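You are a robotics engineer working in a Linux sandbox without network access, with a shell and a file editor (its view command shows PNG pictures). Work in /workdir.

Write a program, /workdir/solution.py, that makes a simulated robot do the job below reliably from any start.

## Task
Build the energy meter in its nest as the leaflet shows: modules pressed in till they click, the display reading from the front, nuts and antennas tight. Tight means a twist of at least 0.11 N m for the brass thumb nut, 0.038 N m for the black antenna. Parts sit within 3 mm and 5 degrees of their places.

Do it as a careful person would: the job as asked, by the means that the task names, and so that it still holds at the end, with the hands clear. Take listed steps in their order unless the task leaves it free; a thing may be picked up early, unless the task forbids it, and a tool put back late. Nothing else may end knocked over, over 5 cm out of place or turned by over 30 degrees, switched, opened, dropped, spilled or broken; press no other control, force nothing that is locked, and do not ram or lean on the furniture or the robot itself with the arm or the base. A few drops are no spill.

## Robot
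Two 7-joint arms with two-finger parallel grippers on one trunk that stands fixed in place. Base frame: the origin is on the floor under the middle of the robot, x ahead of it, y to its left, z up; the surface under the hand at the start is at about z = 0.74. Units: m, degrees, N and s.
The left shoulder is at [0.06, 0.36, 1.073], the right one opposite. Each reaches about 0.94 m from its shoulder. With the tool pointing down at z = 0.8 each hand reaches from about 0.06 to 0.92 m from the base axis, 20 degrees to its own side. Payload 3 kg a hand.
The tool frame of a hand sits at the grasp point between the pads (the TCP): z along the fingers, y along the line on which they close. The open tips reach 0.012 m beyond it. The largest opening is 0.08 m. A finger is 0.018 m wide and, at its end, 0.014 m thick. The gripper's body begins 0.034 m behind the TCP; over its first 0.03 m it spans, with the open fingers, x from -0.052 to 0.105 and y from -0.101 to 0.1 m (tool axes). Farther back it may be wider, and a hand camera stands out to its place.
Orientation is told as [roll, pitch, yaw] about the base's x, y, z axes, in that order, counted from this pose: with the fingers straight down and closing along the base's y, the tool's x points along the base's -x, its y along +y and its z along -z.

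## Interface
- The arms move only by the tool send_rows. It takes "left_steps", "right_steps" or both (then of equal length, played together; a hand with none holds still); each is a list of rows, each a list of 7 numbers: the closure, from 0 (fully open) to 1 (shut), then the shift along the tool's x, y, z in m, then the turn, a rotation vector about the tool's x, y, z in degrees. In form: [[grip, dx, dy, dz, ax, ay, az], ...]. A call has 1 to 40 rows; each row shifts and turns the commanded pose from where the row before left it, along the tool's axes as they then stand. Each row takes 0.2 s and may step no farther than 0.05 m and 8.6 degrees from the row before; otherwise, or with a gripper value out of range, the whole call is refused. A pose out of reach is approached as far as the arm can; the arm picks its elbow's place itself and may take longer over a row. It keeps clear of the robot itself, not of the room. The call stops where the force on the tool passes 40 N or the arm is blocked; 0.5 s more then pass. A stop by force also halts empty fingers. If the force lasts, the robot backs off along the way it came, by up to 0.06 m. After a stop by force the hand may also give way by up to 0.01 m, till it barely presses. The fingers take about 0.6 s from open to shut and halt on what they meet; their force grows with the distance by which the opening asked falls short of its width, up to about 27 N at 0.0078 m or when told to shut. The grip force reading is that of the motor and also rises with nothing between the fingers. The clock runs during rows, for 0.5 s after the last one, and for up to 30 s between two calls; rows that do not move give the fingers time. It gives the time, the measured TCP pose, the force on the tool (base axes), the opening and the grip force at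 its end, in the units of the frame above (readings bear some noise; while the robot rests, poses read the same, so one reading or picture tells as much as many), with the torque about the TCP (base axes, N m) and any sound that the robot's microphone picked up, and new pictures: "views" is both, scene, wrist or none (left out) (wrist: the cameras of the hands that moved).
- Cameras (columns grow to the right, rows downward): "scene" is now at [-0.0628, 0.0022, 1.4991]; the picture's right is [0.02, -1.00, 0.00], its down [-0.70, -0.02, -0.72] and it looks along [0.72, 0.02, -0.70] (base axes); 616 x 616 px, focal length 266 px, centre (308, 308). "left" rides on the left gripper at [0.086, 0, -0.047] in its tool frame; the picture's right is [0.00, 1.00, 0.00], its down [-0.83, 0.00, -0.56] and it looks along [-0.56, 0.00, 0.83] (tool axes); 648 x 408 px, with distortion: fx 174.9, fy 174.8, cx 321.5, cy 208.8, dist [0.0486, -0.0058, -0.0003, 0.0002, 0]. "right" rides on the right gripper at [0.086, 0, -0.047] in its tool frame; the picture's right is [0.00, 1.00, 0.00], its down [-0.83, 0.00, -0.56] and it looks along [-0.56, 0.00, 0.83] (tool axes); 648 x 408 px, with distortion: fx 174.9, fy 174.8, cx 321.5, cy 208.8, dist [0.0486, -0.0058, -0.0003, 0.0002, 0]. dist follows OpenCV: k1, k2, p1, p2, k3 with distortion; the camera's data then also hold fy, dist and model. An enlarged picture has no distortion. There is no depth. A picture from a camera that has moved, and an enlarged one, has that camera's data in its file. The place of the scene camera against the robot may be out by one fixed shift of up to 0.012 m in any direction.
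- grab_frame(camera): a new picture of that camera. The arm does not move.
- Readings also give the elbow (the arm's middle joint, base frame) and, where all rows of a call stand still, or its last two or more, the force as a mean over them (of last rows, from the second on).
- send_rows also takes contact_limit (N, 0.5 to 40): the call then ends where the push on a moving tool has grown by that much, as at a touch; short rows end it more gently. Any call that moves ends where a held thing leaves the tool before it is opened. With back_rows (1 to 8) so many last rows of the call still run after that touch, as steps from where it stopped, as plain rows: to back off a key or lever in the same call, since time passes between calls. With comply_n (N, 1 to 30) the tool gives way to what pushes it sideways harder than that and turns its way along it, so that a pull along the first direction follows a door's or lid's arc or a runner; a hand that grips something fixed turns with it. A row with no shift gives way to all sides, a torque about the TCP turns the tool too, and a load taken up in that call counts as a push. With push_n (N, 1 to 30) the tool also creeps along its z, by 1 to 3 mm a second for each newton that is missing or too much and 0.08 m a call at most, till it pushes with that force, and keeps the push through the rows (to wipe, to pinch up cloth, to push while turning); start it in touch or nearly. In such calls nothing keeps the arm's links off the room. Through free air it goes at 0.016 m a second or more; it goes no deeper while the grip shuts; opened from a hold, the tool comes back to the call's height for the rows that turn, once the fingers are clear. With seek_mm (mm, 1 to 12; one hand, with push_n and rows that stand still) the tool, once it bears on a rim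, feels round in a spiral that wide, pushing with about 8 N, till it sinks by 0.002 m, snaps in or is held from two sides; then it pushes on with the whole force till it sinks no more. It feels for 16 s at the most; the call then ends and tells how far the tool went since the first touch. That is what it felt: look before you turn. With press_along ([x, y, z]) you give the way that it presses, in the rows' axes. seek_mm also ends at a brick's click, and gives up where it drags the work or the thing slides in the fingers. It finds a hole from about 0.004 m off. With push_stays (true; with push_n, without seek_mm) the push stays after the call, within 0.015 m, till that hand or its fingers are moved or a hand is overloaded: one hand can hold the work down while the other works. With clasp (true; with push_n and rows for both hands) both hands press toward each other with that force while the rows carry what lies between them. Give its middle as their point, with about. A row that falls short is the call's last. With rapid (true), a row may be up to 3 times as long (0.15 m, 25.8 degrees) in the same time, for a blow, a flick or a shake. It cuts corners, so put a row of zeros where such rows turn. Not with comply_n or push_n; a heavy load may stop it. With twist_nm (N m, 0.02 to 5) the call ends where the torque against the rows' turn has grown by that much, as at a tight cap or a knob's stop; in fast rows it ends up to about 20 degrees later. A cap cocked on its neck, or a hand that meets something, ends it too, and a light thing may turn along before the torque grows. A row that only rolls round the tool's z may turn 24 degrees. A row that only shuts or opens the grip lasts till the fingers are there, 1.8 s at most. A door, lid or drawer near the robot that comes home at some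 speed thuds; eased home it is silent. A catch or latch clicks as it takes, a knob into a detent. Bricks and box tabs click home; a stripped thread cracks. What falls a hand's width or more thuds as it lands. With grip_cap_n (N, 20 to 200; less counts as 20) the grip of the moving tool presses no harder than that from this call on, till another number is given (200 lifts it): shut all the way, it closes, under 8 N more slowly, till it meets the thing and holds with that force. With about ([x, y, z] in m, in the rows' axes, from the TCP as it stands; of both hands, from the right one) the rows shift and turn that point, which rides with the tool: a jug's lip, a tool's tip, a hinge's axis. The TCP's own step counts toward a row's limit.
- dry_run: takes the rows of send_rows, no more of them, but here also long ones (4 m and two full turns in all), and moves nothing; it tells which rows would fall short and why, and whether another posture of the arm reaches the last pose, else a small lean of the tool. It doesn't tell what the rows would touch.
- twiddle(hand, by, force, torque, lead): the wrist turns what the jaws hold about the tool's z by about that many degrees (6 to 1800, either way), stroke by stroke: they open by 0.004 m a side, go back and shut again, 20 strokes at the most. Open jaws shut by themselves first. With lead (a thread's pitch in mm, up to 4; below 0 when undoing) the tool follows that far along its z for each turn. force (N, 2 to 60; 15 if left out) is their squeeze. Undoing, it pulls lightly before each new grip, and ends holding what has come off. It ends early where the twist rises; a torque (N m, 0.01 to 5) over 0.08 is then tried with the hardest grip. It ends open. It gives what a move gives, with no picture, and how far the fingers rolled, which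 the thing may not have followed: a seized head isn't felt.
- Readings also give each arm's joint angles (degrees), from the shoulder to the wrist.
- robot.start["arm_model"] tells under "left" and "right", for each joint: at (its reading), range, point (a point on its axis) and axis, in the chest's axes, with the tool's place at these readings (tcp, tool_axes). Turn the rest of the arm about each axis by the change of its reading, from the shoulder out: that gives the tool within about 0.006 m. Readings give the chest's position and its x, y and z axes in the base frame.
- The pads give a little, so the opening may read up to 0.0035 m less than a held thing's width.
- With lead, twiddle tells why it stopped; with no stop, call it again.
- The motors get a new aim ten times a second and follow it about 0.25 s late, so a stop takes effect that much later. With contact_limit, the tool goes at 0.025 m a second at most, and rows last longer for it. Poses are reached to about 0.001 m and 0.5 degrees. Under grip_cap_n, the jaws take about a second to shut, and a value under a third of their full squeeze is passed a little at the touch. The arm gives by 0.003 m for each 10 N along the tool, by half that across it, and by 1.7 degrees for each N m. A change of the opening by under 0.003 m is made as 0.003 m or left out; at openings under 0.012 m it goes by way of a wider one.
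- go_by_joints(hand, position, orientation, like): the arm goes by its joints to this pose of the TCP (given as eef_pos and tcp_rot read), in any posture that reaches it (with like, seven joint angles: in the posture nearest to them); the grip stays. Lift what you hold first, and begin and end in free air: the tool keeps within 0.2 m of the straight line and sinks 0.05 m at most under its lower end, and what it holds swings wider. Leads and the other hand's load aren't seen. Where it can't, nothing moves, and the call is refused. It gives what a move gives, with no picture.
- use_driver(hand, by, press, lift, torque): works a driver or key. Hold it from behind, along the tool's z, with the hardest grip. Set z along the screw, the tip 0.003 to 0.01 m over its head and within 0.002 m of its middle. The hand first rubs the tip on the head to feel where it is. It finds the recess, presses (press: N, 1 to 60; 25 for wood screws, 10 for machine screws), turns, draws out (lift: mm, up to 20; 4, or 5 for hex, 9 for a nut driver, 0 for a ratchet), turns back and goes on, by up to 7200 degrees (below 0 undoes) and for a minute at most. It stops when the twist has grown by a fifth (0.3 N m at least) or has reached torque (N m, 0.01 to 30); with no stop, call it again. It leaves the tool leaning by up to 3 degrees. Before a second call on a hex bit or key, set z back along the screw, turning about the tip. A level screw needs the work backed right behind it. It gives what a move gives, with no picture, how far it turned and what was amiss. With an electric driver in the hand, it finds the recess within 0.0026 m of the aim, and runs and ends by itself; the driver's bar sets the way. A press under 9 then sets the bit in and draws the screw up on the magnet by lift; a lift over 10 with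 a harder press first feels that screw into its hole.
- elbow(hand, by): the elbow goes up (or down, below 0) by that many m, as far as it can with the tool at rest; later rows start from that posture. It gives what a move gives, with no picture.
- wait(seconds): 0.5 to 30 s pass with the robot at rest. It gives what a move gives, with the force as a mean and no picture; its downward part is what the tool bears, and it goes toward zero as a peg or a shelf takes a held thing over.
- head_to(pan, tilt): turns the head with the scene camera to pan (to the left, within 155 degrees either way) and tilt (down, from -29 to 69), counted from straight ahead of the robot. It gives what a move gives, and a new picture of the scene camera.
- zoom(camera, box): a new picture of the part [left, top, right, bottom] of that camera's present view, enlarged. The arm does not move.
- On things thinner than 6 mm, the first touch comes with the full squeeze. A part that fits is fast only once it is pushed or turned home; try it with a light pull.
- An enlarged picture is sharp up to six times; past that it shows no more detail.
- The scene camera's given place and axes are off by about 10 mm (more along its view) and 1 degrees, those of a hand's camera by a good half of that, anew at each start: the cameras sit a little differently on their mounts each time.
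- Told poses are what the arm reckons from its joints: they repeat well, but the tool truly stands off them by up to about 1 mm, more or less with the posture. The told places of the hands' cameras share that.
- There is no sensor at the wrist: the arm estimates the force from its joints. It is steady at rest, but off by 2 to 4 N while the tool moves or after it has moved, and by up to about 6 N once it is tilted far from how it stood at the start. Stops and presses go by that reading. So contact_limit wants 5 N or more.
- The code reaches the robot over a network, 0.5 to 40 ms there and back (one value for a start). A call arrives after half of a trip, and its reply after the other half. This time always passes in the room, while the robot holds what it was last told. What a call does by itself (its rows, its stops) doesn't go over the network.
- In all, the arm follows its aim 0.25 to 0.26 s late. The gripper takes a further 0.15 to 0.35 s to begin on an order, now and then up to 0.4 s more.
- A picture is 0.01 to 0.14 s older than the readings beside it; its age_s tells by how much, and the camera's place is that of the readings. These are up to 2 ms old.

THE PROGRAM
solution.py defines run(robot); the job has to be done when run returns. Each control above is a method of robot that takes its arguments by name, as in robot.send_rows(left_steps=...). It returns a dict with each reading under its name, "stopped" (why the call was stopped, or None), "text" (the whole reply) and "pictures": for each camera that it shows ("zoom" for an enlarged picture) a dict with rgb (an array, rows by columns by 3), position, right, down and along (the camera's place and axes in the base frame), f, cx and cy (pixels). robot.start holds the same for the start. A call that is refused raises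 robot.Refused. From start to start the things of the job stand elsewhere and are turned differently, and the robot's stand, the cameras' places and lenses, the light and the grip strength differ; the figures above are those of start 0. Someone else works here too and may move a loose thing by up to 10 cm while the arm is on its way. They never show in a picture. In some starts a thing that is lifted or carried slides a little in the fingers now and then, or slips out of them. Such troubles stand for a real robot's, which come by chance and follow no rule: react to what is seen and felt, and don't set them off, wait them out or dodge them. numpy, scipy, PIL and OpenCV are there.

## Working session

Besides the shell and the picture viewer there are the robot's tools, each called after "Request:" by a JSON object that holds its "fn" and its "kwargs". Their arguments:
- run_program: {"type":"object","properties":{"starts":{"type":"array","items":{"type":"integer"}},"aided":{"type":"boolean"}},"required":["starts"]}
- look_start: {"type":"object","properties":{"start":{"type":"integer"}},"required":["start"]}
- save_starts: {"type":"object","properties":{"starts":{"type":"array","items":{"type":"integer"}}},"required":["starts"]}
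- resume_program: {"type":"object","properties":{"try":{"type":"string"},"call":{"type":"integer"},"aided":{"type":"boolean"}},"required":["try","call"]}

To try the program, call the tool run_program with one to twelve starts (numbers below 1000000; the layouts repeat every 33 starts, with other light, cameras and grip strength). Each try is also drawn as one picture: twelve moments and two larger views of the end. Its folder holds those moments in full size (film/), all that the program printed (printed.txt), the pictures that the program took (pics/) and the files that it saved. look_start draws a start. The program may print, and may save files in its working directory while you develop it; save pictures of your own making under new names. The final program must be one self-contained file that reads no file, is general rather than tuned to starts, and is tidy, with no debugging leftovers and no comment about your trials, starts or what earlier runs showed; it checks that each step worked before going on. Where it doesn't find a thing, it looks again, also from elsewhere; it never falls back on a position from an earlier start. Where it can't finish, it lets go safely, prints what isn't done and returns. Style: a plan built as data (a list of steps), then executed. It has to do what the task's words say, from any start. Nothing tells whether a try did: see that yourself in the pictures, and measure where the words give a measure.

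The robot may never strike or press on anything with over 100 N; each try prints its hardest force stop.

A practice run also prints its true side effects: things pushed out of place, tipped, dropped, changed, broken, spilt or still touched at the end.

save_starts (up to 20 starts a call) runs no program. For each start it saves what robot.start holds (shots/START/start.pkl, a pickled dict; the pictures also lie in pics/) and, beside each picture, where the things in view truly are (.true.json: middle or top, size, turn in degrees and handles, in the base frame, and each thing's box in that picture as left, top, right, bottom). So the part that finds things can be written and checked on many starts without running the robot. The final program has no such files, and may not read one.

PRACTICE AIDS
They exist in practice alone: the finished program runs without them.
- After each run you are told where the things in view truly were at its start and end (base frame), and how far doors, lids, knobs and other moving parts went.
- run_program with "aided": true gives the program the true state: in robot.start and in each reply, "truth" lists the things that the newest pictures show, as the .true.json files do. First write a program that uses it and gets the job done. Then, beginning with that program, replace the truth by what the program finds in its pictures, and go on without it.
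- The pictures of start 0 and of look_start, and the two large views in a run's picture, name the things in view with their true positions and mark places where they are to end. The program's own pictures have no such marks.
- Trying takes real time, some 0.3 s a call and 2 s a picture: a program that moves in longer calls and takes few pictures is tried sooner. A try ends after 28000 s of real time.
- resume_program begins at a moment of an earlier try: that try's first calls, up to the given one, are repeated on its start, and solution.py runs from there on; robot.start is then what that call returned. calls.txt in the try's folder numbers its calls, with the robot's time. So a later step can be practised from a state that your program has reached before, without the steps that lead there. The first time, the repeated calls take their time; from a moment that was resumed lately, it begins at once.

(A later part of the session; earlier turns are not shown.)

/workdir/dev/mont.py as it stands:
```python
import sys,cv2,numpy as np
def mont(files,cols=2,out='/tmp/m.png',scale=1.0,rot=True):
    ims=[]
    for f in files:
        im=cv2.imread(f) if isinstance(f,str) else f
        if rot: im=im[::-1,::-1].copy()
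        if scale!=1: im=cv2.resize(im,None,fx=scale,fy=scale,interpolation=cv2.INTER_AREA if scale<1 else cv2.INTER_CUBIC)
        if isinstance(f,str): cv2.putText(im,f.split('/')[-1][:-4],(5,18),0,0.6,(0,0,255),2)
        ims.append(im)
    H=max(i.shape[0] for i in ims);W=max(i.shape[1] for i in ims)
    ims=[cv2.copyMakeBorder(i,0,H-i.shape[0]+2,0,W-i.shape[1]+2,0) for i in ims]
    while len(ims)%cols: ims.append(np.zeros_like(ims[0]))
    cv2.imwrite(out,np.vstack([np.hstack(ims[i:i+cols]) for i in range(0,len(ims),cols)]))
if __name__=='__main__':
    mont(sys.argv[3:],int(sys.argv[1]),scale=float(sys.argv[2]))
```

```bash
cd /workdir/dev; cat src/70_*.py
```

```text
# ---------------------------------------------------------------- keeping track of the workplace

SEEN = 0.24  # the least match at which a picture is taken to show a part
STOCK = {POWER: 1, LOGIC: 1, COVER: 1, TRANSFORMER: 3, NUT: 4, ANTENNA: 2, SUPPLY: 1, DISPLAY: 1, RADIO: 1, SPACER: 4}


class Part:
    """A part's pose; belief holds, for each of its guises, the evidence that this is how it truly lies."""

    def __init__(self, kind, pose):
        self.kind, self.frame = kind, pose
        self.belief = np.zeros(len(kind.guises))
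        self.setbacks = 0

    @property
    def pose(self):
        return self.frame @ self.kind.guises[self.belief.argmax()]

    @pose.setter
    def pose(self, pose):
        self.frame = pose @ inv(self.kind.guises[self.belief.argmax()])

    @property
    def solid(self):
        return self.pose @ self.kind.solid

    @property
    def sure(self):
        return len(self.belief) == 1 or np.diff(np.sort(self.belief))[-1] > 0.3

    @property
    def look(self):
        """The kind with all the edges that the part is known to show."""
        return MARKED.get(self.kind, self.kind) if self.sure else self.kind

    def found_at(self, pose):
        """Take a new pose; what is known of the mark is kept if the part has not moved."""
        nearest = min((pose @ guise @ alike for guise in self.kind.guises for alike in self.kind.alike),
                      key=lambda variant: apart(variant, self.pose)[1])
        distance, turned = apart(nearest, self.pose)
        if self.belief.any() and distance < 8 and turned < 20:
            self.pose = nearest
        else:
            self.frame, self.belief = pose, 0 * self.belief
        if self.kind is TRANSFORMER:
            self.belief += [0.25 * (abs((self.frame @ guise)[:3, 2] @ pose[:3, 2]) > 0.7) for guise in self.kind.guises]

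    def read_mark(self, view):
        for i, guise in enumerate(self.kind.guises if self.kind.mark is not None else ()):
            score, facing = mark_match(self.kind, view, self.frame @ guise)
            self.belief[i] += max(facing - 0.25, 0) * max((score - 0.28) / 0.08, -1.5)


class Workplace:
    """Knows where the bench and the parts are, and moves the arms among them."""

    def __init__(self, robot):
        self.arms = [Arm(robot, "left"), Arm(robot, "right")]
        self.head = Camera(robot, "scene")
        self.loose, self.fitted, self.last_seen, self.attempt = [], [], {}, 0
        self.held = self.move = None
        self.bench, self.leaflet = None, LEAFLET_ON_BENCH

    @property
    def nest(self):
        return self.bench @ NEST_ON_BENCH

    def obstacles(self, *but):
        parts = [part.solid for part in self.loose + self.fitted if part not in (*but, self.held)]
        return np.concatenate([self.bench @ FIXTURES, self.bench @ self.leaflet @ LEAFLET, self.nest @ NEST.solid, *parts])

    def ground(self, but=None):
        solids = [part.solid for part in self.fitted + [part for part in self.loose if part.kind.flat and part is not but]]
        return Ground(self.bench, self.nest @ NEST.solid[:1], *solids)

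    def missing(self, kind):
        return STOCK[kind] - sum(part.kind is kind for part in self.loose + self.fitted)

    def lose(self, part, place):
        """Strike a part that is not where it should be off the list, and note where to look for it."""
        self.loose = [other for other in self.loose if other is not part]
        self.last_seen[part.kind] = self.ground().under(place)
        self.held = None

    def way(self, arm, goal):
        """A clear way to the goal for an arm's tool that stands up to a dry run; the other arm makes room first."""
        for other in self.arms:
            if other is not arm and not other.parked and goal is not arm.park:
                self.travel(other, other.park)
        load = [inv(self.move.grasp) @ self.held.kind.solid] if self.held and arm is self.move.arm else []
        lowest = self.bench[2, 3] + 110 if apart(arm.aim, goal)[0] > 120 and not load else 0
        for attempt in range(2):
            if attempt:
                arm.unwind()
            for way in routes(arm, goal, np.concatenate([HAND, fingers(arm.gap), *load]), self.obstacles(), lowest):
                if arm.manages(way):
                    return way
        arm.shunned.append(goal)
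        raise Trouble(f"the {arm.name} arm has no way to its goal")

    def travel(self, arm, goal):
        distance, turned = apart(arm.aim, goal)
        if distance > 4 or turned > 2:
            arm.go(*self.way(arm, goal), step=30 if self.held else 45)
            arm.straighten()
        elif distance > 0.05 or turned > 0.05:
            arm.go(goal)

    def park(self):
        for arm in self.arms:
            self.travel(arm, arm.park)

    def picture(self, arm, points, but=None):
        """A picture of the points from an arm's camera, with all that may hide them."""
        view = arm.look(points)
        view.screen = np.concatenate([view.screen, self.obstacles(but)[2:]])
        return view

    def visit(self, arms, point, distance, yaw, slant, but=None):
        """Bring a camera to where it sees the point; the arm that carries it."""
        arm, pose = viewpoint(arms, point, distance, yaw, slant, self.obstacles(but))
        self.travel(arm, pose)
        arm.settle()
        return arm

    def take_bearings(self):
        """Calibrate the cameras, and find the mat, the nest and the leaflet."""
        for arm in self.arms:
            arm.go(tool_pose((520, arm.side * 200, 1000), 0, 30))
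            arm.calibrate()
            arm.go(arm.park)
        seen = self.find_mat()
        self.bench = shift(*seen[:2, 3], TABLE_HEIGHT) @ turn("z", heading(seen))
        self.bench = self.find_nest(self.arms[0], 60, 330, -90, 20, 0.02)[1] @ inv(NEST_ON_BENCH)
        left, right = (self.true_up(arm) for arm in self.arms)
        self.bench = shift(*(left + right)[:3, 3] / 2) @ turn("z", (heading(left) + heading(right)) / 2)
        told = camera_pose(self.head.lens)
        self.head.error = inv(told) @ self.bench @ inv(seen) @ told

    def find_mat(self):
        """The pose of the bench as the head's camera sees it."""
        _, whole = self.head.zoom(np.zeros(2), self.head.size)
        hsv = cv2.cvtColor(whole.rgb * np.float32(0.6 / np.median(whole.rgb, axis=(0, 1))), cv2.COLOR_RGB2HSV)
        labels, _ = ndimage.label(colour((195, 235), (0.3, 0.75))(hsv))
        rows, columns = np.nonzero(labels == np.bincount(labels.ravel())[1:].argmax() + 1)
        centre, sides, yaw = cv2.minAreaRect(np.float32(whole.at_height(np.c_[columns, rows], TABLE_HEIGHT + 8)[:, :2]))
        bench = shift(*centre, TABLE_HEIGHT) @ turn("z", wrap(yaw + 90 * (sides[0] > sides[1]), 180)) @ shift(-MAT[0, 3], 0, 0)
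        _, view = self.head.zoom(*self.head.frame(camera_pose(self.head.lens), corners(bench @ box(190, 400, 0))))
        slid = [shift(*depth * unit(bench[:3, 3] - view.eye)) @ bench for depth in range(-90, 91, 15)]
        fit = best(fit_pose([view], seen_edges(bench_edges), start, [30, 30, 15, 1, 1, 2], (12, 8, 5, 3, 2, 2))
                   for pose in slid for start in likeliest(view, bench_edges, pose, 40, 5, np.arange(-3, 4))[:3])
        if fit.share < 0.5:
            raise Trouble("the mat is not to be seen")
        self.head.balance(view, apply(fit.pose, ON_MAT), MAT_COLOUR)
        return fit.pose

    def find_nest(self, arm, reach, distance, yaw, slant, tilt):
        """The poses of an arm's tool and of the nest, which lies within reach mm and tilt degrees of where it is taken to be."""
        self.visit([arm], self.nest[:3, 3], distance, yaw, slant)
        view = arm.look(corners(self.nest @ box(105 + reach, 45 + reach, (0, 60))))
        fit = best(fit_pose([view], seen_edges(nest_edges), start, [5, 5, 3, 0.02, 0.02, 2], (5, 3, 2, 1.2, 0.8, 0.8))
                   for start in likeliest(view, nest_edges, self.nest, reach, 2, (-2, 0, 2))[:6])
        if fit.share < 0.68:
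            raise Trouble("the nest is not to be seen")
        arm.camera.balance(view, apply(fit.pose @ inv(NEST_ON_BENCH), ON_MAT), MAT_COLOUR)
        return view.tool, fit_pose([view], seen_edges(nest_edges), fit.pose, [3, 3, 3, tilt, tilt, 2], (1.2, 0.8, 0.6, 0.5)).pose

    def true_up(self, arm):
        """Turn a camera's mounting about the fingers till it shows the nest level and in one place from all sides; the bench's pose."""
        sights = [self.find_nest(arm, 12, 240, yaw * arm.side, slant, 2) for yaw, slant in ((-90, 5), (-90, 45), (0, 45))]

        def nest(x):
            return shift(*x[3:6]) @ self.nest @ turn("z", x[6])

        def misfit(x):
            seen = [tool @ spin(x[:3]) @ inv(tool) @ pose for tool, pose in sights]
            return np.r_[x[:3] / 0.4, *(np.r_[(pose - nest(x))[:3, 3] / 0.4, rotvec(pose @ inv(nest(x))) / 0.2] for pose in seen)]

        x = least_squares(misfit, np.zeros(7), loss="soft_l1").x
        arm.camera.error = inv(arm.mount()) @ spin(x[:3]) @ arm.mount() @ arm.camera.error
        return nest(x) @ inv(NEST_ON_BENCH)

    def overview(self):
        """A sharp picture of the whole table from the head's camera."""
        self.park()
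        told = camera_pose(self.head.lens)
        tiles = [self.bench @ shift(x, y, 0) @ box(185, 165, 0) for x, y, _ in spots((-210, 140), (-290, 0, 290), 0)]
        return mosaic([self.head.zoom(*self.head.frame(told, corners(tile)))[1] for tile in tiles])

    def survey(self):
        """Find the leaflet and all loose parts."""
        view, ground = self.overview(), Ground(self.bench)
        self.leaflet = shift(0, leaflet_offset(view, self.bench), 0) @ LEAFLET_ON_BENCH
        self.loose, places = [], blobs(view, ground)
        for kind, count in STOCK.items():
            self.loose += [Part(kind, fit.pose) for fit in detect(kind, view, ground, places, self.obstacles()[2:])[:count]]

    def lookouts(self, place):
        """Pictures in which to search: round a place if one is given, then of all the table, from the head and from the hands."""
        def from_above(point, yaw, slant):
            arm = self.visit(self.handiest(point), point, 330, yaw, slant)
            return arm.look(corners(shift(*point) @ box(140, 140, 0)))

        if place is not None:
            yield from_above(place, 0, 15)
        yield self.overview()
        if place is not None:
            yield from_above(place, 150, 30)
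        for point in apply(self.bench, spots((0, 220, -250), (-270, 0, 270), 0)):
            yield from_above(point, 0, 10)

    def search(self, kind):
        """Look for a missing part till one stands up to a close look."""
        tried = [part.pose[:3, 3] for part in self.loose + self.fitted if part.kind is kind]
        known = np.reshape(tried, (-1, 3))
        for view in self.lookouts(self.last_seen.pop(kind, None)):
            ground = self.ground()
            fits = [fit for fit in detect(kind, view, ground, blobs(view, ground), self.obstacles()[2:]) if fit.share > SEEN
                    and all(np.linalg.norm(np.cross(unit(fit.pose[:3, 3] - view.eye), place - view.eye)) > 8 for place in tried)]
            for fit in fits[:3]:
                part = Part(kind, fit.pose)
                if self.recognize(part) and np.all(np.linalg.norm(known - part.pose[:3, 3], axis=1) > 10):
                    self.loose.append(part)
                    return
                tried.append(fit.pose[:3, 3])

    def handiest(self, place):
        """The arms, first the one that gets to a place with more ease."""
        return sorted(self.arms, key=lambda arm: arm.strain(tool_pose(place)[None])[0] - 0.001 * arm.side * place[1] + 0.4 * arm.parked)

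    def recognize(self, part):
        """Find a loose part's pose from close by; whether it is there."""
        kind, place = part.kind, part.pose[:3, 3]
        arm = self.visit(self.handiest(place), place, 130 + kind.radius, 70 * self.attempt, 45 if kind is ANTENNA else 28, part)
        view = self.picture(arm, corners(shift(*place) @ box(*3 * [0.8 * kind.radius + 14])), part)
        fit = locate(kind, view, self.ground(part), place, 14)
        if fit.share < SEEN:
            return False
        part.found_at(self.ground(part).lifted(kind, fit.pose))
        part.read_mark(view)
        return True

    def inspect(self, part):
        """Find a loose part's pose, and the side with its mark."""
        if not self.recognize(part):
            self.lose(part, part.pose[:3, 3])
            raise Trouble(f"the {part.kind.name} is not where it was seen")
        for i in np.argsort(-part.belief, kind="stable"):
            top, place = (part.frame @ part.kind.guises[i])[:3, 2], part.pose[:3, 3]
            if not part.sure and abs(top[2]) < 0.7:
                yaw = np.degrees(np.arctan2(-top[1], -top[0]))
                self.look_again(self.visit(self.handiest(place), place, 130 + part.kind.radius, yaw, 52, part), part)

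    def close_up(self, arm, part):
        return self.picture(arm, corners(part.pose @ box(*(np.abs(part.kind.hull).max(0) + 7))), part)

    def look_again(self, arm, part):
        """Improve what is known of a loose part by a picture from where the arm rests."""
        view = self.close_up(arm, part)
        fit = refine(part.look, view, part.pose)
        if fit.share < SEEN:
            self.lose(part, part.pose[:3, 3])
            raise Trouble(f"the {part.kind.name} has been moved")
        part.pose = self.ground(part).lifted(part.kind, fit.pose)
        part.read_mark(view)
```

```bash
cd /workdir/dev; cat src/80_*.py
```

```text
# ---------------------------------------------------------------- the job

@dataclass
class Step:
    """What is done with a part: its place in the nest's frame, how far above that it first meets the meter, and its thread."""
    action: str
    kind: Kind = None
    at: tuple = None
    entry: float = 0.0
    torque: float = 0.0
    lead: float = 0.0
    turns: float = 0.0

    def __str__(self):
        return f"{self.action.replace('_', ' ')} {self.kind.name if self.kind else ''}".strip()


PLAN = [
    Step("take_bearings"),
    Step("survey"),
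    Step("set_aside", ANTENNA),
    Step("lay", POWER, (0, 0, 6.4), 52.2),
    Step("press", SUPPLY, (-54, 0, 14.4), 4.5),
    *(Step("press", TRANSFORMER, (x, 0, 15.9), 4.5) for x in (-22, 2, 26)),
    *(Step("lay", SPACER, (*stud, 18.4), 50.6) for stud in STUDS),
    Step("lay", LOGIC, (0, 0, 32), 26.6),
    Step("press", DISPLAY, (-48, 0, 38.5), 4.5),
    Step("press", RADIO, (22, 0, 38.2), 4.5),
    Step("lay", COVER, (-15, 0, 50), 25),
    *(Step("screw", NUT, (*stud, 56.5), 7, 0.11, 0.8, 6) for stud in STUDS),
    *(Step("screw", ANTENNA, (*post, 74), 5.5, 0.038, 0.7, 3) for post in POSTS),
]
STAGES = spots((-205, -265, -325), np.arange(-240, 241, 60), 0)
ASIDE = spots(np.arange(-350, -159, 20), np.arange(-460, 461, 20), 0)
HOVER = 40.0
TRIES = 10


class Job(Workplace):
    """Carries out the steps of the plan."""

    def strain_over(self, places):
        """How hard it is for the better arm to take something that stands at each of the places."""
        return np.min([arm.strain(np.array([tool_pose(place + 30 * UP) for place in places])) for arm in self.arms], axis=0)

    def stages(self, part):
        """Free places on the front of the table, first those that are near, easy to reach and have room round them."""
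        places = apply(self.bench, STAGES)
        room = free_room(places, self.obstacles(part)[2:])
        cost = np.linalg.norm(places - part.pose[:3, 3], axis=1) - 4 * room + 1000 * np.maximum(self.strain_over(places) - 0.8, 0)
        free = (room > part.kind.radius + (5 if part.kind.flat else 25)) & (STAGES[:, 0] - part.kind.radius > TABLE_EDGE)
        return [places[i] for i in np.argsort(cost) if free[i]]

    def choose(self, kind):
        """The loose part of a kind that stands most in the way, unless it is harder to get at than another."""
        if self.missing(kind):
            self.search(kind)
        parts = [part for part in self.loose if part.kind is kind]
        if not parts:
            raise Trouble(f"no {kind.name} is to be seen")
        return min(parts, key=lambda part: (part.setbacks, np.linalg.norm(part.pose[:3, 3] - self.nest[:3, 3])))

    def fetch(self, part, target, fitting):
        """Take a part so that it can be put at the target, if need be by setting it down and taking it anew."""
        for _ in range(9):
            self.inspect(part)
            move = self.next_move(part, target, fitting)
            if move and self.reach_for(part, move):
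                self.take(part, move)
                if move.last:
                    return
                self.set_down(move.goal)
        raise Trouble(f"the {part.kind.name} does not come to lie right")

    def next_move(self, part, target, fitting):
        """The next move of a part toward the target; None where another part had to be put out of the way first."""
        def plan(*but):
            return plan_move(self.arms, part.kind, part.pose, target, fitting, stages, self.obstacles(part, *but))

        def distance(other):
            return min(np.linalg.norm((other.pose - pose)[:3, 3]) for pose in (part.pose, target)) - other.kind.radius

        stages = self.stages(part)[:6]
        if (move := plan()).cost < np.inf:
            return move
        part.setbacks += 1
        for other in sorted((other for other in self.loose if not other.setbacks), key=distance)[:3]:
            if distance(other) < 110 and plan(other).cost < np.inf:
                return self.put_aside(other)
        if move := plan_rough_move(self.arms, part.kind, part.pose, stages, self.obstacles(part)):
            return move
        self.forgive()
        raise Trouble(f"no hand gets at the {part.kind.name}")

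    def reach_for(self, part, move):
        """Bring the open fingers over a part; whether it lies the way round that the move was planned for."""
        arm, guise = move.arm, part.belief.argmax()
        arm.opening = min(move.width + 2 * ROOM, FULL_GAP)
        for pose in (move.goal, part.pose):
            self.way(arm, pose @ move.grasp)
        self.travel(arm, raised(part.pose @ move.grasp, HOVER))
        arm.settle()
        self.look_again(arm, part)
        return part.belief.argmax() == guise

    def take(self, part, move):
        arm, tool = move.arm, part.pose @ move.grasp
        arm.go(raised(tool, HOVER - 3))
        touched = arm.feel(tool, 9)
        if arm.pose[2, 3] - tool[2, 3] > (2 if touched else 4):
            arm.shunned.append(tool)
            raise Trouble(f"the fingers do not get down to the {part.kind.name}")
        if touched:
            arm.go(raised(arm.pose, 0.8))
        arm.settle()
        move.grasp = move.grasp @ shift(*apply(inv(tool), arm.pose[:3, 3]) * [1, 0, 1])
        arm.grip(0, rows=3)
        self.held, self.move = part, move
        if not self.holds():
            arm.shunned.append(tool)
            raise Trouble(f"the fingers missed the {part.kind.name}")
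        arm.go(raised(arm.aim, 25), step=10)
        if not move.rough and not -4 < arm.gap - move.width < 1.5:
            move.rough = True
            raise Trouble(f"the {part.kind.name} sits askew in the fingers")

    def holds(self):
        return self.move.arm.gap > 3

    def check_grip(self):
        if not self.holds():
            raise Trouble(f"the {self.held.kind.name} has slipped from the fingers")

    def check_hold(self):
        """Find how the held part sits in the fingers; the picture that shows it."""
        arm, part = self.move.arm, self.held
        self.check_grip()
        view = self.picture(arm, corners(arm.pose @ inv(self.move.grasp) @ box(*(np.abs(part.kind.hull).max(0) + 7))))
        fit = held_pose(part.look, view, view.tool @ inv(self.move.grasp))
        if fit.share < 0.25:
            self.move.rough = True
            raise Trouble(f"the {part.kind.name} sits askew in the fingers")
        self.move.grasp = inv(fit.pose) @ view.tool
        return view

    def release(self):
        arm, part = self.move.arm, self.held
        part.pose = arm.pose @ inv(self.move.grasp)
        self.held = None
        arm.grip(min(max(self.move.width, arm.gap) + 2 * ROOM, FULL_GAP), rows=3)
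        arm.go(raised(arm.aim, 25), step=10)

    def set_down(self, goal):
        move = self.move
        self.travel(move.arm, raised(goal @ move.grasp, 20))
        move.arm.settle()
        if not move.rough:
            self.check_hold()
        move.arm.feel(raised(goal @ move.grasp, -3 if move.rough else -0.8), 6, step=2)
        self.check_grip()
        self.release()

    def put_back(self):
        """Lay the held part on a stage, the way up that it lay when it was taken, or else back where it lay."""
        part, move = self.held, self.move
        goals = np.array([resting(part.kind, spin @ squared(part.kind, part.pose), floor) @ inv(squared(part.kind, part.pose)) @ part.pose
                          for floor in self.stages(part) for spin in SPINS[::2]] + [part.pose])
        costs = hand_costs([move.arm], goals @ move.grasp, np.full(len(goals), move.width + 2 * ROOM), self.obstacles())[0]
        costs[-1] = 99
        self.set_down(goals[np.argmin(costs + np.arange(len(goals)) / 120)])

    def set_aside(self, step):
        """Stand the antennas well away from everything else, for near the nest they block the hands."""
        while np.linalg.norm((part := self.choose(step.kind)).pose[:3, 3] - self.nest[:3, 3]) < 150:
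            self.put_aside(part)

    def put_aside(self, part):
        """Bring a part to a free place that is within reach, and far from the stages and from parts of other kinds."""
        places, room = apply(self.bench, ASIDE), max(part.kind.radius + 6, 45)
        others = np.concatenate([[self.bench @ box((-330, 0), 150, 40)], *(other.solid for other in self.loose if other.kind is not part.kind)])
        cost = (900 * np.maximum(self.strain_over(places + 40 * UP) - 0.72, 0) - free_room(places, others) - 0.3 * np.abs(ASIDE[:, 1])
                + 40 * np.maximum(room - np.minimum(free_room(places, self.obstacles(part)[2:]), ASIDE[:, 0] - TABLE_EDGE), 0))
        self.fetch(part, resting(part.kind, turn("z", heading(part.pose)), places[cost.argmin()]), False)
        self.set_down(self.move.goal)

    def approaches(self, step):
        """Fetch a part and, a few times over, hold it just above its place; each time, the tool's pose at which it is home."""
        base = Part(NEST, self.nest)
        if step.action == "press" or step.kind is ANTENNA:
            base = [part for part in self.fitted if part.kind in (POWER, LOGIC)][-1]
        self.fetch(self.choose(step.kind), self.nest @ shift(*step.at), True)
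        for _ in range(3):
            home = self.align(step, base)
            yield home
            self.move.arm.go(raised(home, step.entry + 5), step=10)
        raise Trouble(f"the {step.kind.name} does not go into its place")

    def align(self, step, base):
        """Bring the held part over its place on the base, by pictures of both; the tool's pose at which it is home."""
        move, arm, pose, views = self.move, self.move.arm, base.pose, []
        place, whole = inv(base.pose) @ move.goal, box(97, 34, (0, 57 * (base.kind is NEST)))

        def noted(view):
            view.screen = np.concatenate([view.screen, view.tool @ inv(move.grasp) @ step.kind.solid])
            return view

        if step.kind.flat:
            self.travel(arm, shift(*self.bench[:3, :3] @ (-110, 0, step.entry + 20)) @ move.goal @ move.grasp)
            arm.settle()
            self.check_hold()
            views.append(noted(self.picture(arm, corners(pose @ whole))))
        for _ in range(3):
            self.travel(arm, raised(pose @ place @ move.grasp, step.entry + 6))
            arm.settle()
            seen = [noted(self.check_hold())] + (views or [noted(self.picture(arm, corners(pose @ whole)))])
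            pose = fit_pose(seen, seen_edges(base.kind.edges), base.pose, [1.5, 1.5, 1, 0.1, 0.1, 0.5], (2.5, 1.5, 1, 0.6, 0.4)).pose
            home = pose @ place @ move.grasp
            if angle(home[:3, 2], -UP) > 4 or step.kind.round and np.linalg.norm((home - pose @ place)[:2, 3]) > 2:
                raise Trouble(f"the {step.kind.name} has turned in the fingers")
            if apart(arm.pose, raised(home, step.entry + 6))[0] < 3:
                break
        arm.go(raised(home, step.entry + 4))
        arm.settle()
        return home

    def over(self, home):
        """How far the working hand is above the pose at which its part is home."""
        return self.move.arm.pose[2, 3] - home[2, 3]

    def count_in(self, part):
        part.pose = self.move.goal
        self.loose.remove(part)
        self.fitted.append(part)

    def check_place(self, part):
        """See that a part lies in its place: from where the hand is, and failing that from other sides."""
        arm, part.pose = self.move.arm, self.move.goal
        arm.settle()
        for yaw in (None, 0, 120):
            if yaw is not None:
                arm = self.visit(self.handiest(part.pose[:3, 3]), part.pose[:3, 3], 130 + part.kind.radius, yaw, 28, part)
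            fit = refine(part.look, self.close_up(arm, part), part.pose)
            if fit.share > SEEN / 2 and (max(apart(fit.pose, part.pose)) < 3.5 or not part.kind.flat):
                return
        raise Trouble(f"the {part.kind.name} is not seen in its place")

    def lay(self, step):
        """Lower a part over the studs till it rests on what is under it."""
        for attempt, home in enumerate(self.approaches(step)):
            arm, part = self.move.arm, self.held
            if self.thread(step, home, attempt > 0):
                for _ in range(4):
                    arm.feel(raised(arm.aim, home[2, 3] - 1 - arm.aim[2, 3]), 10)
                    arm.settle()
                    self.check_grip()
                    if self.over(home) < 2.5:
                        self.release()
                        self.check_place(part)
                        return self.count_in(part)

    def thread(self, step, home, seek):
        """Bring the held part down over the tips of the studs; whether it went on without catching on one."""
        arm, grasp = self.move.arm, self.move.grasp
        arm.feel(raised(home, step.entry - 5), 10, step=1.5)
        arm.settle()
        if step.kind.flat:
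            self.check_hold()
        elif seek and self.over(home) > step.entry - 3:
            arm.push(10, seek_mm=3)
        return self.over(home) < step.entry - 3 and apart(grasp, self.move.grasp)[1] < 2

    def press(self, step):
        """Press a module into its socket till it clicks: in the fingers, and failing that with their tips."""
        for home in self.approaches(step):
            arm, part = self.move.arm, self.held
            arm.clicked = False
            arm.feel(home, 7, step=1)
            arm.push(28, seek_mm=3)
            self.check_grip()
            if arm.clicked or self.over(home) < 2:
                self.release()
                if not arm.clicked:
                    self.press_top(arm, part)
                return self.count_in(part)

    def press_top(self, arm, part):
        top = raised(part.pose, part.kind.hull[:, 2].max() + TIP)[:3, 3]
        touching = tool_pose(top, tool_angles(arm.aim)[0])
        arm.opening = 2
        arm.go(raised(touching, 8), step=4)
        arm.feel(raised(touching, -3), 7, step=1.5)
        arm.push(32)
        arm.go(raised(arm.aim, 25), step=10)
        if not arm.clicked:
            raise Trouble(f"the {part.kind.name} does not click")

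    def screw(self, step):
        """Set a nut or an antenna on its thread and turn it till it is tight."""
        for home in self.approaches(step):
            arm, part = self.move.arm, self.held
            arm.feel(home, 5, step=1)
            arm.push(8, seek_mm=2)
            self.check_grip()
            if self.over(home) < step.entry - 0.6:
                self.held, part.pose = None, arm.pose @ inv(self.move.grasp)
                rolled = self.tighten(step, part, home)
                if rolled > 0.6 * 360 * step.turns:
                    arm.rise(25)
                    return self.count_in(part)
                arm.twist(-rolled - 720, 1.4 * step.torque, -step.lead)
                arm.grip(0, rows=3)
                self.held = part

    def tighten(self, step, part, home):
        """Turn a part till it has stood up to its torque twice running; how far the fingers rolled."""
        arm = self.move.arm
        start, rolled, stops = arm.pose[:3, 3], 0, 0
        for _ in range(10):
            seated = stops or rolled > 360 * (step.turns + 1)
            turned, tight = arm.twist(300 if seated else 900, (1.2 if seated else 1.4) * step.torque, step.lead)
            if arm.gap < self.move.width:
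                self.lose(part, start)
                raise Trouble(f"the {part.kind.name} has fallen off its thread")
            rolled, stops = rolled + turned, stops + 1 if tight else 0
            if stops == 2:
                return rolled
            height = max(start[2] - step.lead * rolled / 360, home[2, 3])
            arm.play(arm.path([tool_pose((*start[:2], height), tool_angles(arm.aim)[0])], 10))
        raise Failure(f"the {step.kind.name} does not get tight")

    def recover(self):
        """Lift the hands clear, and lay down what is still held."""
        for arm in self.arms:
            if not arm.parked:
                arm.settle()
                if self.held and arm is self.move.arm and not self.holds():
                    self.lose(self.held, arm.pose[:3, 3])
                arm.rise(np.clip(TABLE_HEIGHT + 120 - arm.aim[2, 3], 5, 60))
        if self.held:
            self.put_back()

    def forgive(self):
        for arm in self.arms:
            arm.shunned.clear()

    def carry_out(self, step):
        """Do a step, and after trouble try it again; whether it got done."""
        self.forgive()
        for self.attempt in range(TRIES):
            try:
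                if self.attempt:
                    self.recover()
                getattr(self, step.action)(*[step] * bool(step.kind))
                return True
            except Exception as trouble:
                print(f"{step}: {trouble}")
                if isinstance(trouble, Failure):
                    break
        return False

    def withdraw(self):
        """Leave the work with empty hands."""
        for attempt in range(0 if self.bench is None else 3):
            try:
                if attempt or self.held:
                    self.recover()
                return self.park()
            except Exception as trouble:
                print(f"withdraw: {trouble}")


def run(robot):
    job = Job(robot)
    undone = list(itertools.dropwhile(job.carry_out, PLAN))
    job.withdraw()
    print("Not done: " + ", ".join(map(str, undone)) if undone else "The meter is built.")
```

```bash
cd /workdir/dev; cat rec.py; echo ------; cat d_all.py; echo ------; cat d_exp.py; echo -----; cat all.sh build.sh; echo ----; cat m9.py; echo ----; cat ov.py
```

```text
# ---- dev recorder
import pickle as _pk, sys as _sys, time as _time, traceback as _tb, os as _os, functools as _ft
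np.set_printoptions(precision=2,suppress=True,linewidth=200)
_log=open('log.txt','w',buffering=1); _t0=_time.time(); _R=[None]
_print=print
def L(*a): _print('%4d %4.0fs'%(_R[0].n if _R[0] else 0,_time.time()-_t0),*a,file=_log)
def D(T): return f'{T[:3,3].round(1)} y{heading(T):.1f} t{angle(T[:3,2],UP):.1f}'
def DT(T): return f'{T[:3,3].round(1)} {tool_angles(T).round(1)}'
_LIMIT=@END@; _ts=[_time.time()]
class _Out(BaseException): pass
class Rec:
    def __init__(s,robot):
        s._r=robot; s.start=robot.start; s.Refused=robot.Refused; s.n=0; s.f=open('calls.pkl','wb'); s.k=0; _R[0]=s
        _pk.dump(('start',{},s._slim(robot.start)),s.f)
    def _slim(s,r):
        r=dict(r); r['pictures']={k:{a:b for a,b in p.items() if a!='rgb'} for k,p in (r.get('pictures') or {}).items()}; return r
    def __getattr__(s,name):
        def call(**kw):
            s.n+=1
            if _time.time()>_LIMIT or _time.time()-_ts[0]>1100: L('!! TIME'); raise _Out()
            r=getattr(s._r,name)(**kw); _pk.dump((name,kw,s._slim(r)),s.f); s.f.flush()
            h=kw.get('hand') or ('left' if 'left_steps' in kw else 'right' if 'right_steps' in kw else None)
            odd=[l for l in r['text'].split('\n') if l and not l.startswith(('clock','left_','right_','left joints','right joints','chest','head pan','truth'))]
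            opts={k:v for k,v in kw.items() if not k.endswith('_steps')}
            if name=='dry_run':
                if 'short' in r['text']: L('   . dry',r['text'][:230])
            elif name=='elbow': L('   . elbow',h,r[h+'_joint angles'])
            elif name!='zoom' and h and (odd or opts and opts!={'contact_limit':9} or r['stopped']):
                L('   .',name,opts,np.array(r[h+'_eef_pos'])*1000,'F',r[h+'_contact_force'],'gap %.1f'%(r[h+'_finger_gap']*1000),'|'.join(odd).replace('the force on the tool changed by as much as was asked','touch').split('; the commanded')[0][:500])
            elif name=='wait' and odd: L('   . wait','|'.join(odd)[:300])
            return r
        return call
def keep(name,view,**more):
    d={k:v for k,v in vars(view).items() if k in ('pose','f','centre','screen','tool')}
    d['rgb']=cv2.imencode('.jpg',np.clip(view.rgb*200,0,255).round().astype(np.uint8),[1,97,cv2.IMWRITE_JPEG_SAMPLING_FACTOR,0x111111])[1]; d['white']=200; d.update(more); _pk.dump(d,open(name+'.view','wb'))
def _nm(v):
    if not hasattr(v,'name'): v.name='v%04d'%_R[0].n; _R[0].k+=1; v.name+='' if not _os.path.exists(v.name+'.view') else '_%d'%_R[0].k; keep(v.name,v)
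    return v.name
_fits=open('fits.pkl','wb')
def _rec(tag,kind,views,pose,**more):
    _pk.dump(dict(tag=tag,kind=kind,views=[_nm(v) for v in views],pose=pose,n=_R[0].n,screens=[v.screen.astype('f4') for v in views],**more),_fits); _fits.flush()
def _wrap(owner,name,after):
    f=owner[name] if isinstance(owner,dict) else getattr(owner,name)
    @_ft.wraps(f)
    def g(*a,**k):
        t=_time.time(); r=f(*a,**k); after(r,_time.time()-t,*a,**k); return r
    if isinstance(owner,dict): owner[name]=g
    else: setattr(owner,name,g)
_G=globals(); _KINDS={k:v for k,v in _G.items() if isinstance(v,Kind)}; _KINDS['PLATED']=MARKED[TRANSFORMER]
_se=seen_edges
def seen_edges(edges):
    f=_se(edges); f.kind=([n for n,k in _KINDS.items() if k.edges is edges]+['BENCH'])[0]; return f
def _kn(kind): return [n for n,k in _KINDS.items() if k is kind][0]
def _fp(r,t,views,edges_in,prior,*a,**k):
    who=_sys._getframe(2).f_code.co_name
    if who in ('locate','refine','fitted','<genexpr>'): return
    kind=getattr(edges_in,'kind',None); ax=k.get('axes',a[2] if len(a)>2 else np.eye(4))
    L('  fit',who,kind,'%.2f'%r.share,D(r.pose),'moved',(r.pose-prior)[:3,3]@ax[:3,:3],rotvec(r.pose@inv(prior))@ax[:3,:3]); _rec(who,kind,views,r.pose,prior=prior,share=r.share)
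_wrap(_G,'fit_pose',_fp)
_wrap(_G,'locate',lambda r,t,kind,view,ground,place,reach: (L('  locate',kind.name,'%.2f'%r.share,D(r.pose),'off',r.pose[:3,3]-place),_rec('locate',_kn(kind),[view],r.pose,place=place,bench=ground.bench,share=r.share)))
_wrap(_G,'refine',lambda r,t,kind,view,pose: (L('  '+_sys._getframe(2).f_code.co_name[:8].replace('look_aga','refine'),kind.name,'%.2f'%r.share,D(r.pose),'moved',(r.pose-pose)[:3,3]),_rec('refine',_kn(kind),[view],r.pose,prior=pose,share=r.share)))
_wrap(_G,'detect',lambda r,t,kind,view,ground,*a: (L('  detect',kind.name,'%.0fs'%t,' '.join('%.2f'%f.share for f in r[:STOCK[kind]+2])),[_rec('detect',_kn(kind),[view],f.pose,bench=ground.bench,share=f.share) for f in r[:STOCK[kind]]]))
_wrap(_G,'plan_move',lambda m,t,*a: L('  plan %.0fs'%t,m.arm.name,DT(a[2]@m.grasp),'>',DT(m.goal@m.grasp),'w',m.width,'last',m.last,'cost %.1f'%m.cost))
_wrap(Part,'read_mark',lambda r,t,p,view: p.kind.mark is not None and L('  mark',[np.round(mark_match(p.kind,view,p.frame@g),2).tolist() for g in p.kind.guises],p.belief))
class _P(_pk.Pickler):
    def persistent_id(s,o): return _kn(o) if isinstance(o,Kind) else 'robot' if isinstance(o,Rec) else None
class _U(_pk.Unpickler):
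    def persistent_load(s,i): return _R[0] if i=='robot' else _KINDS[i]
    def find_class(s,m,n): return _G[n] if n in ('Job','Arm','Camera','Part','Move') else super().find_class(m,n)
def _plain(o):
    if isinstance(o,(Job,Arm,Camera,Part,Move)): return o
def snap(job,tag):
    import types
    mod=_sys.modules.setdefault(__name__,types.ModuleType(__name__))
    for n in ('Job','Arm','Camera','Part','Move'): setattr(mod,n,_G[n])
    for c in [job.head]+[a.camera for a in job.arms]: c.lens={k:v for k,v in c.lens.items() if k!='rgb'}
    for a in job.arms: a.reply=_R[0]._slim(a.reply)
    with open(f'state_{tag}.pkl','wb') as f: _P(f).dump((_R[0].n,job))
    L('SNAP',tag,'call',_R[0].n,'rss',__import__('resource').getrusage(0).ru_maxrss//1024,'cpu %.0f'%_time.process_time())
def unsnap(path):
    n,job=_U(open(path,'rb')).load(); _R[0].n=n
    for p in job.loose+job.fitted: p.setbacks=0
    for a in job.arms: a.read(_R[0].start); a.aim=a.pose.copy(); a.shunned=[]; a.straighten()
    return job

_wrap(_G,'held_pose',lambda r,t,kind,v,q: (L('  hold',kind.name,'%.2f'%r.share,D(r.pose),'moved',(r.pose-q)[:3,3]@v.tool[:3,:3],rotvec(r.pose@inv(q))@v.tool[:3,:3]),_rec('hold',_kn(kind),[v],r.pose,prior=q,share=r.share)))
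_wrap(Job,'find_mat',lambda r,t,*a: L('  mat',D(r)))
_wrap(Job,'find_nest',lambda r,t,*a: L('  nest',D(r[1]),'%.2f'%heading(r[1]),'tool',DT(r[0])))
_wrap(Job,'true_up',lambda r,t,*a: L('  trued',D(r),'%.2f'%heading(r)))
_wrap(_G,'least_squares',lambda r,t,*a,**k: L('  lsq',r.x,r.fun[3:]))
_wrap(Job,'align',lambda h,t,job,*a: (setattr(job,'home',h),L('  home',DT(h))))
_wrap(Arm,'push',lambda r,t,arm,*a,**k: L('  pushed',arm.pose[:3,3],arm.force,arm.clicked))
def print(*a):
    e=_sys.exc_info()[1]; _print(*a)
    L('!!',*a,'' if e is None or isinstance(e,Trouble) else _tb.format_exc()[-700:].replace('\n','\n!!'))
def steps(job,i0,i1):
    for i,step in list(enumerate(PLAN))[i0:i1]:
        snap(job,i); L('STEP',i,step); _ts[0]=_time.time()
        if not job.carry_out(step): L('!! GAVE UP',i); return False
    snap(job,min(i1,len(PLAN))); return True
# ---- forced drops
import random as _rnd
_chaos={'job':None,'when':lambda job:False}
_play=Arm.play
def _cplay(arm,poses,**o):
    job=_chaos['job']
    if job and job.held and arm is job.move.arm and not o and len(poses)>6 and arm.gap>3 and _chaos['when'](job):
        k=_rnd.randint(1,min(len(poses),38)-3); rows=arm.rows(poses[:k+3]); key=arm.name+'_steps'
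        for row in rows[key][-3:]: row[0]=max(0.,1-(arm.gap+24)/80)
        L('  FORCED DROP',job.held.kind.name,DT(poses[k+1])); arm.read(arm.robot.send_rows(**rows))
        if not arm.reply['stopped']: arm.read(arm.robot.send_rows(**{key:[[rows[key][-1][0]]+6*[0.]]*3}))
        arm.read(arm.robot.send_rows(**{key:[[1.]+6*[0.]]*4})); arm.aim=arm.pose.copy(); arm.reply['stopped']='forced drop'
        return arm.reply
    return _play(arm,poses,**o)
Arm.play=_cplay
_STARTS={0:(0.6337,0.217),1:(0.573,0.2665),2:(0.6663,0.1604),3:(0.5159,0.2024),4:(0.6534,0.1611),5:(0.5992,0.2106),6:(0.602,0.1874),7:(0.4847,0.2525),8:(0.4778,0.0849),9:(0.5661,0.2012),10:(0.5723,0.1833),11:(0.5516,0.1627),12:(0.5715,0.1259),13:(0.4815,0.0575),14:(0.5508,0.2697),15:(0.5257,0.1451),16:(0.627,0.1709),17:(0.6403,0.2524),18:(0.5977,0.2405),19:(0.4078,0.0486)}
def which(robot): return ([n for n,p in _STARTS.items() if np.allclose(robot.start['left_eef_pos'][:2],p,atol=0.0015)]+[None])[0]
def truths(job,name):
    r=job.head.robot.grab_frame(camera='scene')
    L('  TRUTH',[((np.array(x['centre'])*1000).round().tolist(),x['yaw'],x['tilt']) for x in r.get('truth') or [] if name in x['name']])
------
def run(robot):
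    job=Job(Rec(robot))
    try: L('RESULT',steps(job,0,@J@)); job.withdraw()
    except _Out: pass
------
def _pictures(job,part,tag):
    place=part.pose[:3,3]
    for yaw,slant,dist in ((0,28,130+part.kind.radius),(90,10,125),(180,52,130),(-90,70,130)):
        try:
            arm=job.visit(job.handiest(place),place,dist,yaw,slant,part); v=job.close_up(arm,part); _rec(tag,_kn(part.kind),[v],part.pose,share=slant/100)
        except Trouble as e: L('  no view',e)
def _pose_it(job,step):
    part=_chaos['part']; floor=job.stages(part)[0]
    job.fetch(part,resting(part.kind,_chaos['attitude'],floor),False); job.set_down(job.move.goal)
    _pictures(job,part,_chaos['tag']); truths(job,part.kind.name.split()[-1])
def _cycle(job,step):
    part=job.choose(step.kind) if not job.missing(step.kind) else None
    if part is None:
        before=list(job.loose); job.choose(step.kind); part=[p for p in job.loose if p not in before]
        if not part: raise Trouble('the dropped part was not found')
        part=part[0]; L('  FOUND',D(part.pose)); _chaos['part']=part
    elif _chaos.get('part') in job.loose: part=_chaos['part']
    _chaos['part']=part
    job.fetch(part,job.nest@shift(*step.at),True); job.check_hold(); L('  GOT',step)
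    _chaos['when']=lambda job:True
    try: job.travel(job.move.arm,raised(job.move.goal@job.move.grasp,step.entry+6))
    except Trouble as e: L('  dropped',e)
    _chaos['when']=lambda job:False
    job.recover(); truths(job,part.kind.name.split()[-1])
Job.pose_it=_pose_it; Job.cycle=_cycle
def posed(job,kind,attitude,tag,part=None):
    _ts[0]=_time.time(); _chaos.update(part=part or job.choose(kind),attitude=attitude,tag=tag); L('EXP',tag); job.carry_out(Step('pose_it',kind)); return _chaos['part']
def cycles(job,indices):
    for n,i in enumerate(itertools.cycle(indices)):
        _ts[0]=_time.time(); snap(job,f'c{n}'); L('CYCLE',n,PLAN[i])
        if not job.carry_out(replace(PLAN[i],action='cycle')):
            L('!! GAVE UP'); k=PLAN[i].kind; _chaos['part']=None
            if job.missing(k): STOCK[k]-=1
def run(robot):
    job=Job(Rec(robot)); n=which(robot); _chaos['job']=job; _rnd.seed(n)
    try:
        if n==0:
            steps(job,0,2); part=posed(job,NUT,turn('y',180),'down'); posed(job,NUT,turn('y',90),'lying'); posed(job,NUT,np.eye(4),'up'); cycles(job,[16,19])
        elif n==2: steps(job,0,3); cycles(job,[16,18])
        elif n==3: steps(job,0,3); cycles(job,[20,21])
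        elif n==9: steps(job,0,3); cycles(job,[3,3,12,12,15,15])
        elif n==13:
            steps(job,0,3); SPACER.alike[:]=SPINS
            part=posed(job,SPACER,np.eye(4),'up',min((p for p in job.loose if p.kind is SPACER and p.pose[2,2]>0.9),key=lambda p:p.pose[0,3]))
            posed(job,SPACER,turn('y',90),'lying',part); posed(job,SPACER,turn('y',180),'down',part); cycles(job,[8,11])
        elif n==12: steps(job,0,3); cycles(job,[4,4,13,13,14,14])
        else: L('RESULT',steps(job,0,16))
        job.withdraw()
    except _Out: pass
-----
#!/bin/bash
# all.sh J MIN [driver]: whole tries up to step J that end MIN minutes from now
cd /workdir/dev; sed "s/@J@/$1/" ${3:-d_all.py} > /tmp/drv.py; MIN=$2 ./build.sh /tmp/drv.py; python3 smoke.py 2>&1 | grep -v '^!!\| !! \|smoke' | tail -5; date
#!/bin/bash
# usage: build.sh [driver.py]  -> /workdir/solution.py and dev/lib.py
cd /workdir/dev; cat src/*.py > lib.py
if [ -n "$1" ]; then cat lib.py rec.py "$1" | sed "s/@END@/$(( $(date +%s) + 60*${MIN:-80} ))/" > ../solution.py; else cp lib.py ../solution.py; fi
python3 -m py_compile ../solution.py && rm -rf ../__pycache__
----
from ov import *
from scipy.optimize import minimize
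def lathed(profile, rings, eye):
    out=[flanks((0,0),*c,eye,int(2+(c[2]-c[1])/2)) for c in profile]+[arc((0,0,z),r,int(8+1.5*r)) for r,z in rings]
    edges=np.vstack(out); p=edges[:,None,:3]+unit(eye-edges[:,None,:3])*np.array([1,2,4,8,14])[:,None]
    r=np.hypot(p[...,0],p[...,1])
    return edges[~sum((r<R-0.3)&(p[...,2]>lo+0.1)&(p[...,2]<hi-0.1) for R,lo,hi in profile).any(1)]
run='023_start0'; R=[r for r in fits(run) if r['tag'] in('down','lying','up')]
G={t:[views(run,r)[0] for r in R if r['tag']==t] for t in ('down','lying','up')}
P={'down':shift(318,-191,746.3)@turn('y',180),'lying':shift(327,110,748.5)@turn('y',90),'up':shift(319,-71,746.3)}
for t in P:
  if t=='lying':
    P[t]=max((shift(327,110,748.5)@turn('z',a)@turn('y',90) for a in range(0,360,15)),key=lambda p:fit_pose(G[t],seen_edges(lambda e:lathed([(9.1,-3.5,6.5),(5.7,-6.5,-3.5)],[(8.7,6.5),(2.8,6.5),(8.7,-3.5),(5.5,-6.5)],e)),p,[3,3,3,5,5,5],(3,2,1,.6)).share)
def model(x):
    R,top,mid,bot,rc,rb,rr,ch=x
    return lambda e: lathed([(R,mid,top),(rc,bot,mid)],[(rr,top),(rb,top),(rr,mid),(rc-0.2,bot),(ch,bot)],e)
x=np.array([9.1,6.5,-3.5,-6.5,5.7,2.8,8.7,3.4])
def score(x,show=False):
    s=0; ims=[]
    for t in P:
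        f=fit_pose(G[t],seen_edges(model(x)),P[t],[3,3,3,5,5,5],(2,1,.6,.4) if show else (.6,.4))
        if show: P[t]=f.pose; print(t,desc(f.pose),f.share)
        for v in G[t]:
            q=fit_pose([v],seen_edges(model(x)),f.pose,[.3,.3,.3,.1,.1,.1],(.6,.4)).pose
            e=placed(q,model(x)(apply(inv(q),v.eye))); px,n=edge_normals(v,e); o,fd=find_edges(v.tones,px,n,0.4*v.scale(q[:3,3])); s+=np.mean(fd*np.exp(-(o/v.scale(q[:3,3])/0.15)**2))
            if show:
                p=v.aimed_at(q[:3,3],14,28/300); ims.append(upright(v,drawn(p,model(x),q)))
    if show: mont(ims,4,rot=False)
    return s/12
score(x,True)
for it in range(2):
  for i in (0,2,3,4,5,6,7):
    c=[x+np.eye(8)[i]*d for d in (-.45,-.3,-.15,0,.15,.3,.45)]; s=[score(y) for y in c]; x=c[int(np.argmax(s))]
  print(x,max(s))
score(x,True)
----
"""ov.py RUN COLS SIZE sel...   sel: call numbers a-b, tag or KIND names (all must match); 'raw' = no dots, 'wide' = whole picture"""
from dv import *
def fits(run):
    f=open(f'/workdir/runs/{run}/fits.pkl','rb'); out=[]
    while True:
        try: out.append(pickle.load(f))
        except (EOFError,pickle.UnpicklingError): return out
def views(run,r):
    vs=[load(f'/workdir/runs/{run}/{n}.view') for n in r['views']]
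    for v,s in zip(vs,r['screens']): v.screen=s.astype(float)
    return vs
def tile(v,k,pose,size,label,raw=False,margin=1.25):
    p=v.aimed_at(pose[:3,3],k.radius*margin,k.radius*margin*2/size); return upright(v,bgr(p) if raw else drawn(p,k,pose),label)
if __name__=='__main__':
    sel=sys.argv[4:]; ims=[]; size=int(sys.argv[3])
    for run in sys.argv[1].split(','):
      for r in fits(run):
        rng=[s for s in sel if s[0].isdigit()]; tags=[s for s in sel if s.islower() and s not in('raw','wide','last')]; kinds=[s for s in sel if s.isupper()]
        if rng and not any(int(s.split('-')[0])<=r['n']<=int(s.split('-')[-1]) for s in rng): continue
        if tags and r['tag'] not in tags or kinds and r['kind'] not in kinds or r['kind'] in (None,'BENCH'): continue
        for v in views(run,r)[-1 if 'last' in sel else 0:]:
            k=getattr(lib,r['kind']); lab=f"{r['n']} {r['tag'][:6]} {r['share']:.2f}"
            ims.append(cv2.resize(upright(v,bgr(v) if 'raw' in sel else drawn(v,k,r['pose']),lab),None,fx=size/v.rgb.shape[1],fy=size/v.rgb.shape[1]) if 'wide' in sel else tile(v,k,r['pose'],size,lab,'raw' in sel))
    mont(ims,int(sys.argv[2]),rot=False); print(len(ims))
```

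```bash
cd /workdir/dev; cat dv.py; cat p; cat st.py; cat t_w.py; nproc; ls ../runs | tr '\n' ' '
```

```text
import pickle,sys,cv2,numpy as np,glob,os
sys.path.insert(0,'/workdir/dev')
from mont import mont
import lib
from lib import *
lib.PLATED=MARKED[TRANSFORMER]
np.set_printoptions(precision=2,suppress=True,linewidth=160)
def load(f):
    d=pickle.load(open(f,'rb')); rgb=cv2.imdecode(d.pop('rgb'),1).astype(np.float32)/d.pop('white',255)
    v=View(rgb,d.pop('pose'),d.pop('f'),d.pop('centre'),d.pop('screen',np.empty((0,4,4))),d.pop('tool')); v.more=d; v.name=os.path.basename(f)[:-5]; return v
def bgr(v,up=1):
    im=np.ascontiguousarray(np.clip(v.rgb*255,0,255).astype(np.uint8)[...,::-1])
    return cv2.resize(im,None,fx=up,fy=up,interpolation=cv2.INTER_CUBIC) if up!=1 else im
def upright(v,im,label=None):
    if v.tool is not None: im=im[::-1,::-1].copy()
    cv2.putText(im,label or getattr(v,'name',''),(5,18),0,0.6,(0,0,255),2); return im
def dots(v,im,pts,col=(0,255,255),up=1,r=1):
    for p in v.pixels(np.asarray(pts)[:,:3]): cv2.circle(im,tuple(int(round(c*16)) for c in (p+.5)*up-.5),int(r*16),col,-1,cv2.LINE_AA,4)
    return im
def show(vs,cols=2,scale=1.0,out='/tmp/m.png'):
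    mont([upright(v,bgr(v)) for v in vs],cols,out,scale,False)
def drawn(v,kind,pose,im=None,col=(0,255,255),up=1):
    if im is None: im=bgr(v,up)
    e=placed(pose,(kind.edges if hasattr(kind,'edges') else kind)(apply(inv(pose),v.eye))); return dots(v,im,e[v.shows(e[:,:3])],col,up)
def desc(T):
    return f'{T[:3,3].round(1)} yaw {heading(T):.1f} tilt {angle(T[:3,2],UP):.1f}'
if __name__=='__main__':
    show([load(f) for f in sys.argv[3:]],int(sys.argv[1]),float(sys.argv[2]))
#!/bin/bash
cd /workdir/dev; PYTHONPATH=$PYTHONPATH:/workdir/dev exec python3 "$@"
"""load a snapped job offline: from st import *; job=state('020_start6',3)"""
import pickle,lib,numpy as np
from lib import *
np.set_printoptions(precision=2,suppress=True,linewidth=200)
KINDS={k:v for k,v in vars(lib).items() if isinstance(v,Kind)}; KINDS['PLATED']=MARKED[TRANSFORMER]
class U(pickle.Unpickler):
    def persistent_load(s,i): return None if i=='robot' else KINDS[i]
    def find_class(s,m,n): return getattr(lib,n) if n in ('Job','Arm','Camera','Part','Move') else super().find_class(m,n)
def state(run,i):
    job=U(open(f'/workdir/runs/{run}/state_{i}.pkl','rb')).load()[1]
    for a in job.arms: a.shunned=[]
    for p in job.loose: p.setbacks=0
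    return job
def D(T): return f'{T[:3,3].round(1)} y{heading(T):.1f} t{angle(T[:3,2],UP):.1f}'
def DT(T): return f'{T[:3,3].round(1)} {tool_angles(T).round(1)}'
def why(job,tool,width,but=None):
    ob=job.obstacles(but)
    for name,sol in (('fingers',fingers(width+2*ROOM)),('hand',HAND)):
        c=[clearance((tool@sol)[None],o[None])[0] for o in ob]; i=int(np.argmin(c))
        print('   ',name,'%.1f'%c[i],'ob',i,ob[i][:3,3].round(0),np.linalg.norm(ob[i][:3,:3],axis=0).round(1),end='')
    print('  strain',[round(float(a.strain(tool[None])[0]),2) for a in job.arms])
from st import *
import sys
run,i,name=sys.argv[1:4]
job=state(run,int(i)); kind=KINDS[name]
print('bench',D(job.bench),'leaflet y',job.leaflet[1,3])
for p in job.loose: print('  ',p.kind.name,D(p.pose),'bench',apply(inv(job.bench),p.pose[:3,3]).round())
part=[p for p in job.loose if p.kind is kind][int(sys.argv[4]) if len(sys.argv)>4 else 0]
G=grasps_for(kind)
if kind.flat:
  for g,w in zip(G.poses,G.widths): print(DT(part.pose@g),end=''); why(job,part.pose@g,w,part)
else:
  tools=np.concatenate([squared(kind,part.pose)@a@G.poses for a in kind.alike]); W=np.tile(G.widths,len(kind.alike))
  ok=(tools[:,2,2]<-np.cos(np.radians(57)))&(abs(tools[:,2,1])<.56); tools,W=tools[ok],W[ok]
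  s=np.min([a.strain(tools) for a in job.arms],0); ob=job.obstacles(part)
  cf=np.array([clearance((t@fingers(w+2*ROOM))[None],ob)[0] for t,w in zip(tools,W)]); ch=clearance(tools[:,None]@HAND,ob)
  m=np.minimum(np.minimum(cf-.9,(ch-2)/2),(1-s)*10)
  for k in np.argsort(-m)[:6]: print(DT(tools[k]),end=''); why(job,tools[k],W[k],part)
2
001_start0 003_start0 004_start0 005_start0 006_start0 007_start0 008_start0 008_start8 009_start0 010_start0 010_start8 011_start0 012_start0 013_start0 014_start0 014_start13 014_start3 014_start5 015_start0 016_start0 017_start0 018_start0 019_start0 019_start1 019_start2 019_start3 019_start4 019_start6 020_start0 020_start1 020_start2 020_start3 020_start4 020_start6 021_start1 021_start2 021_start3 021_start4 021_start6 021_start7 022_start0 022_start1 022_start2 022_start4 022_start5 022_start6 022_start7 022_start8 023_start0 023_start1 023_start10 023_start12 023_start13 023_start2 023_start3 023_start4 023_start5 023_start6 023_start7 023_start9 
```

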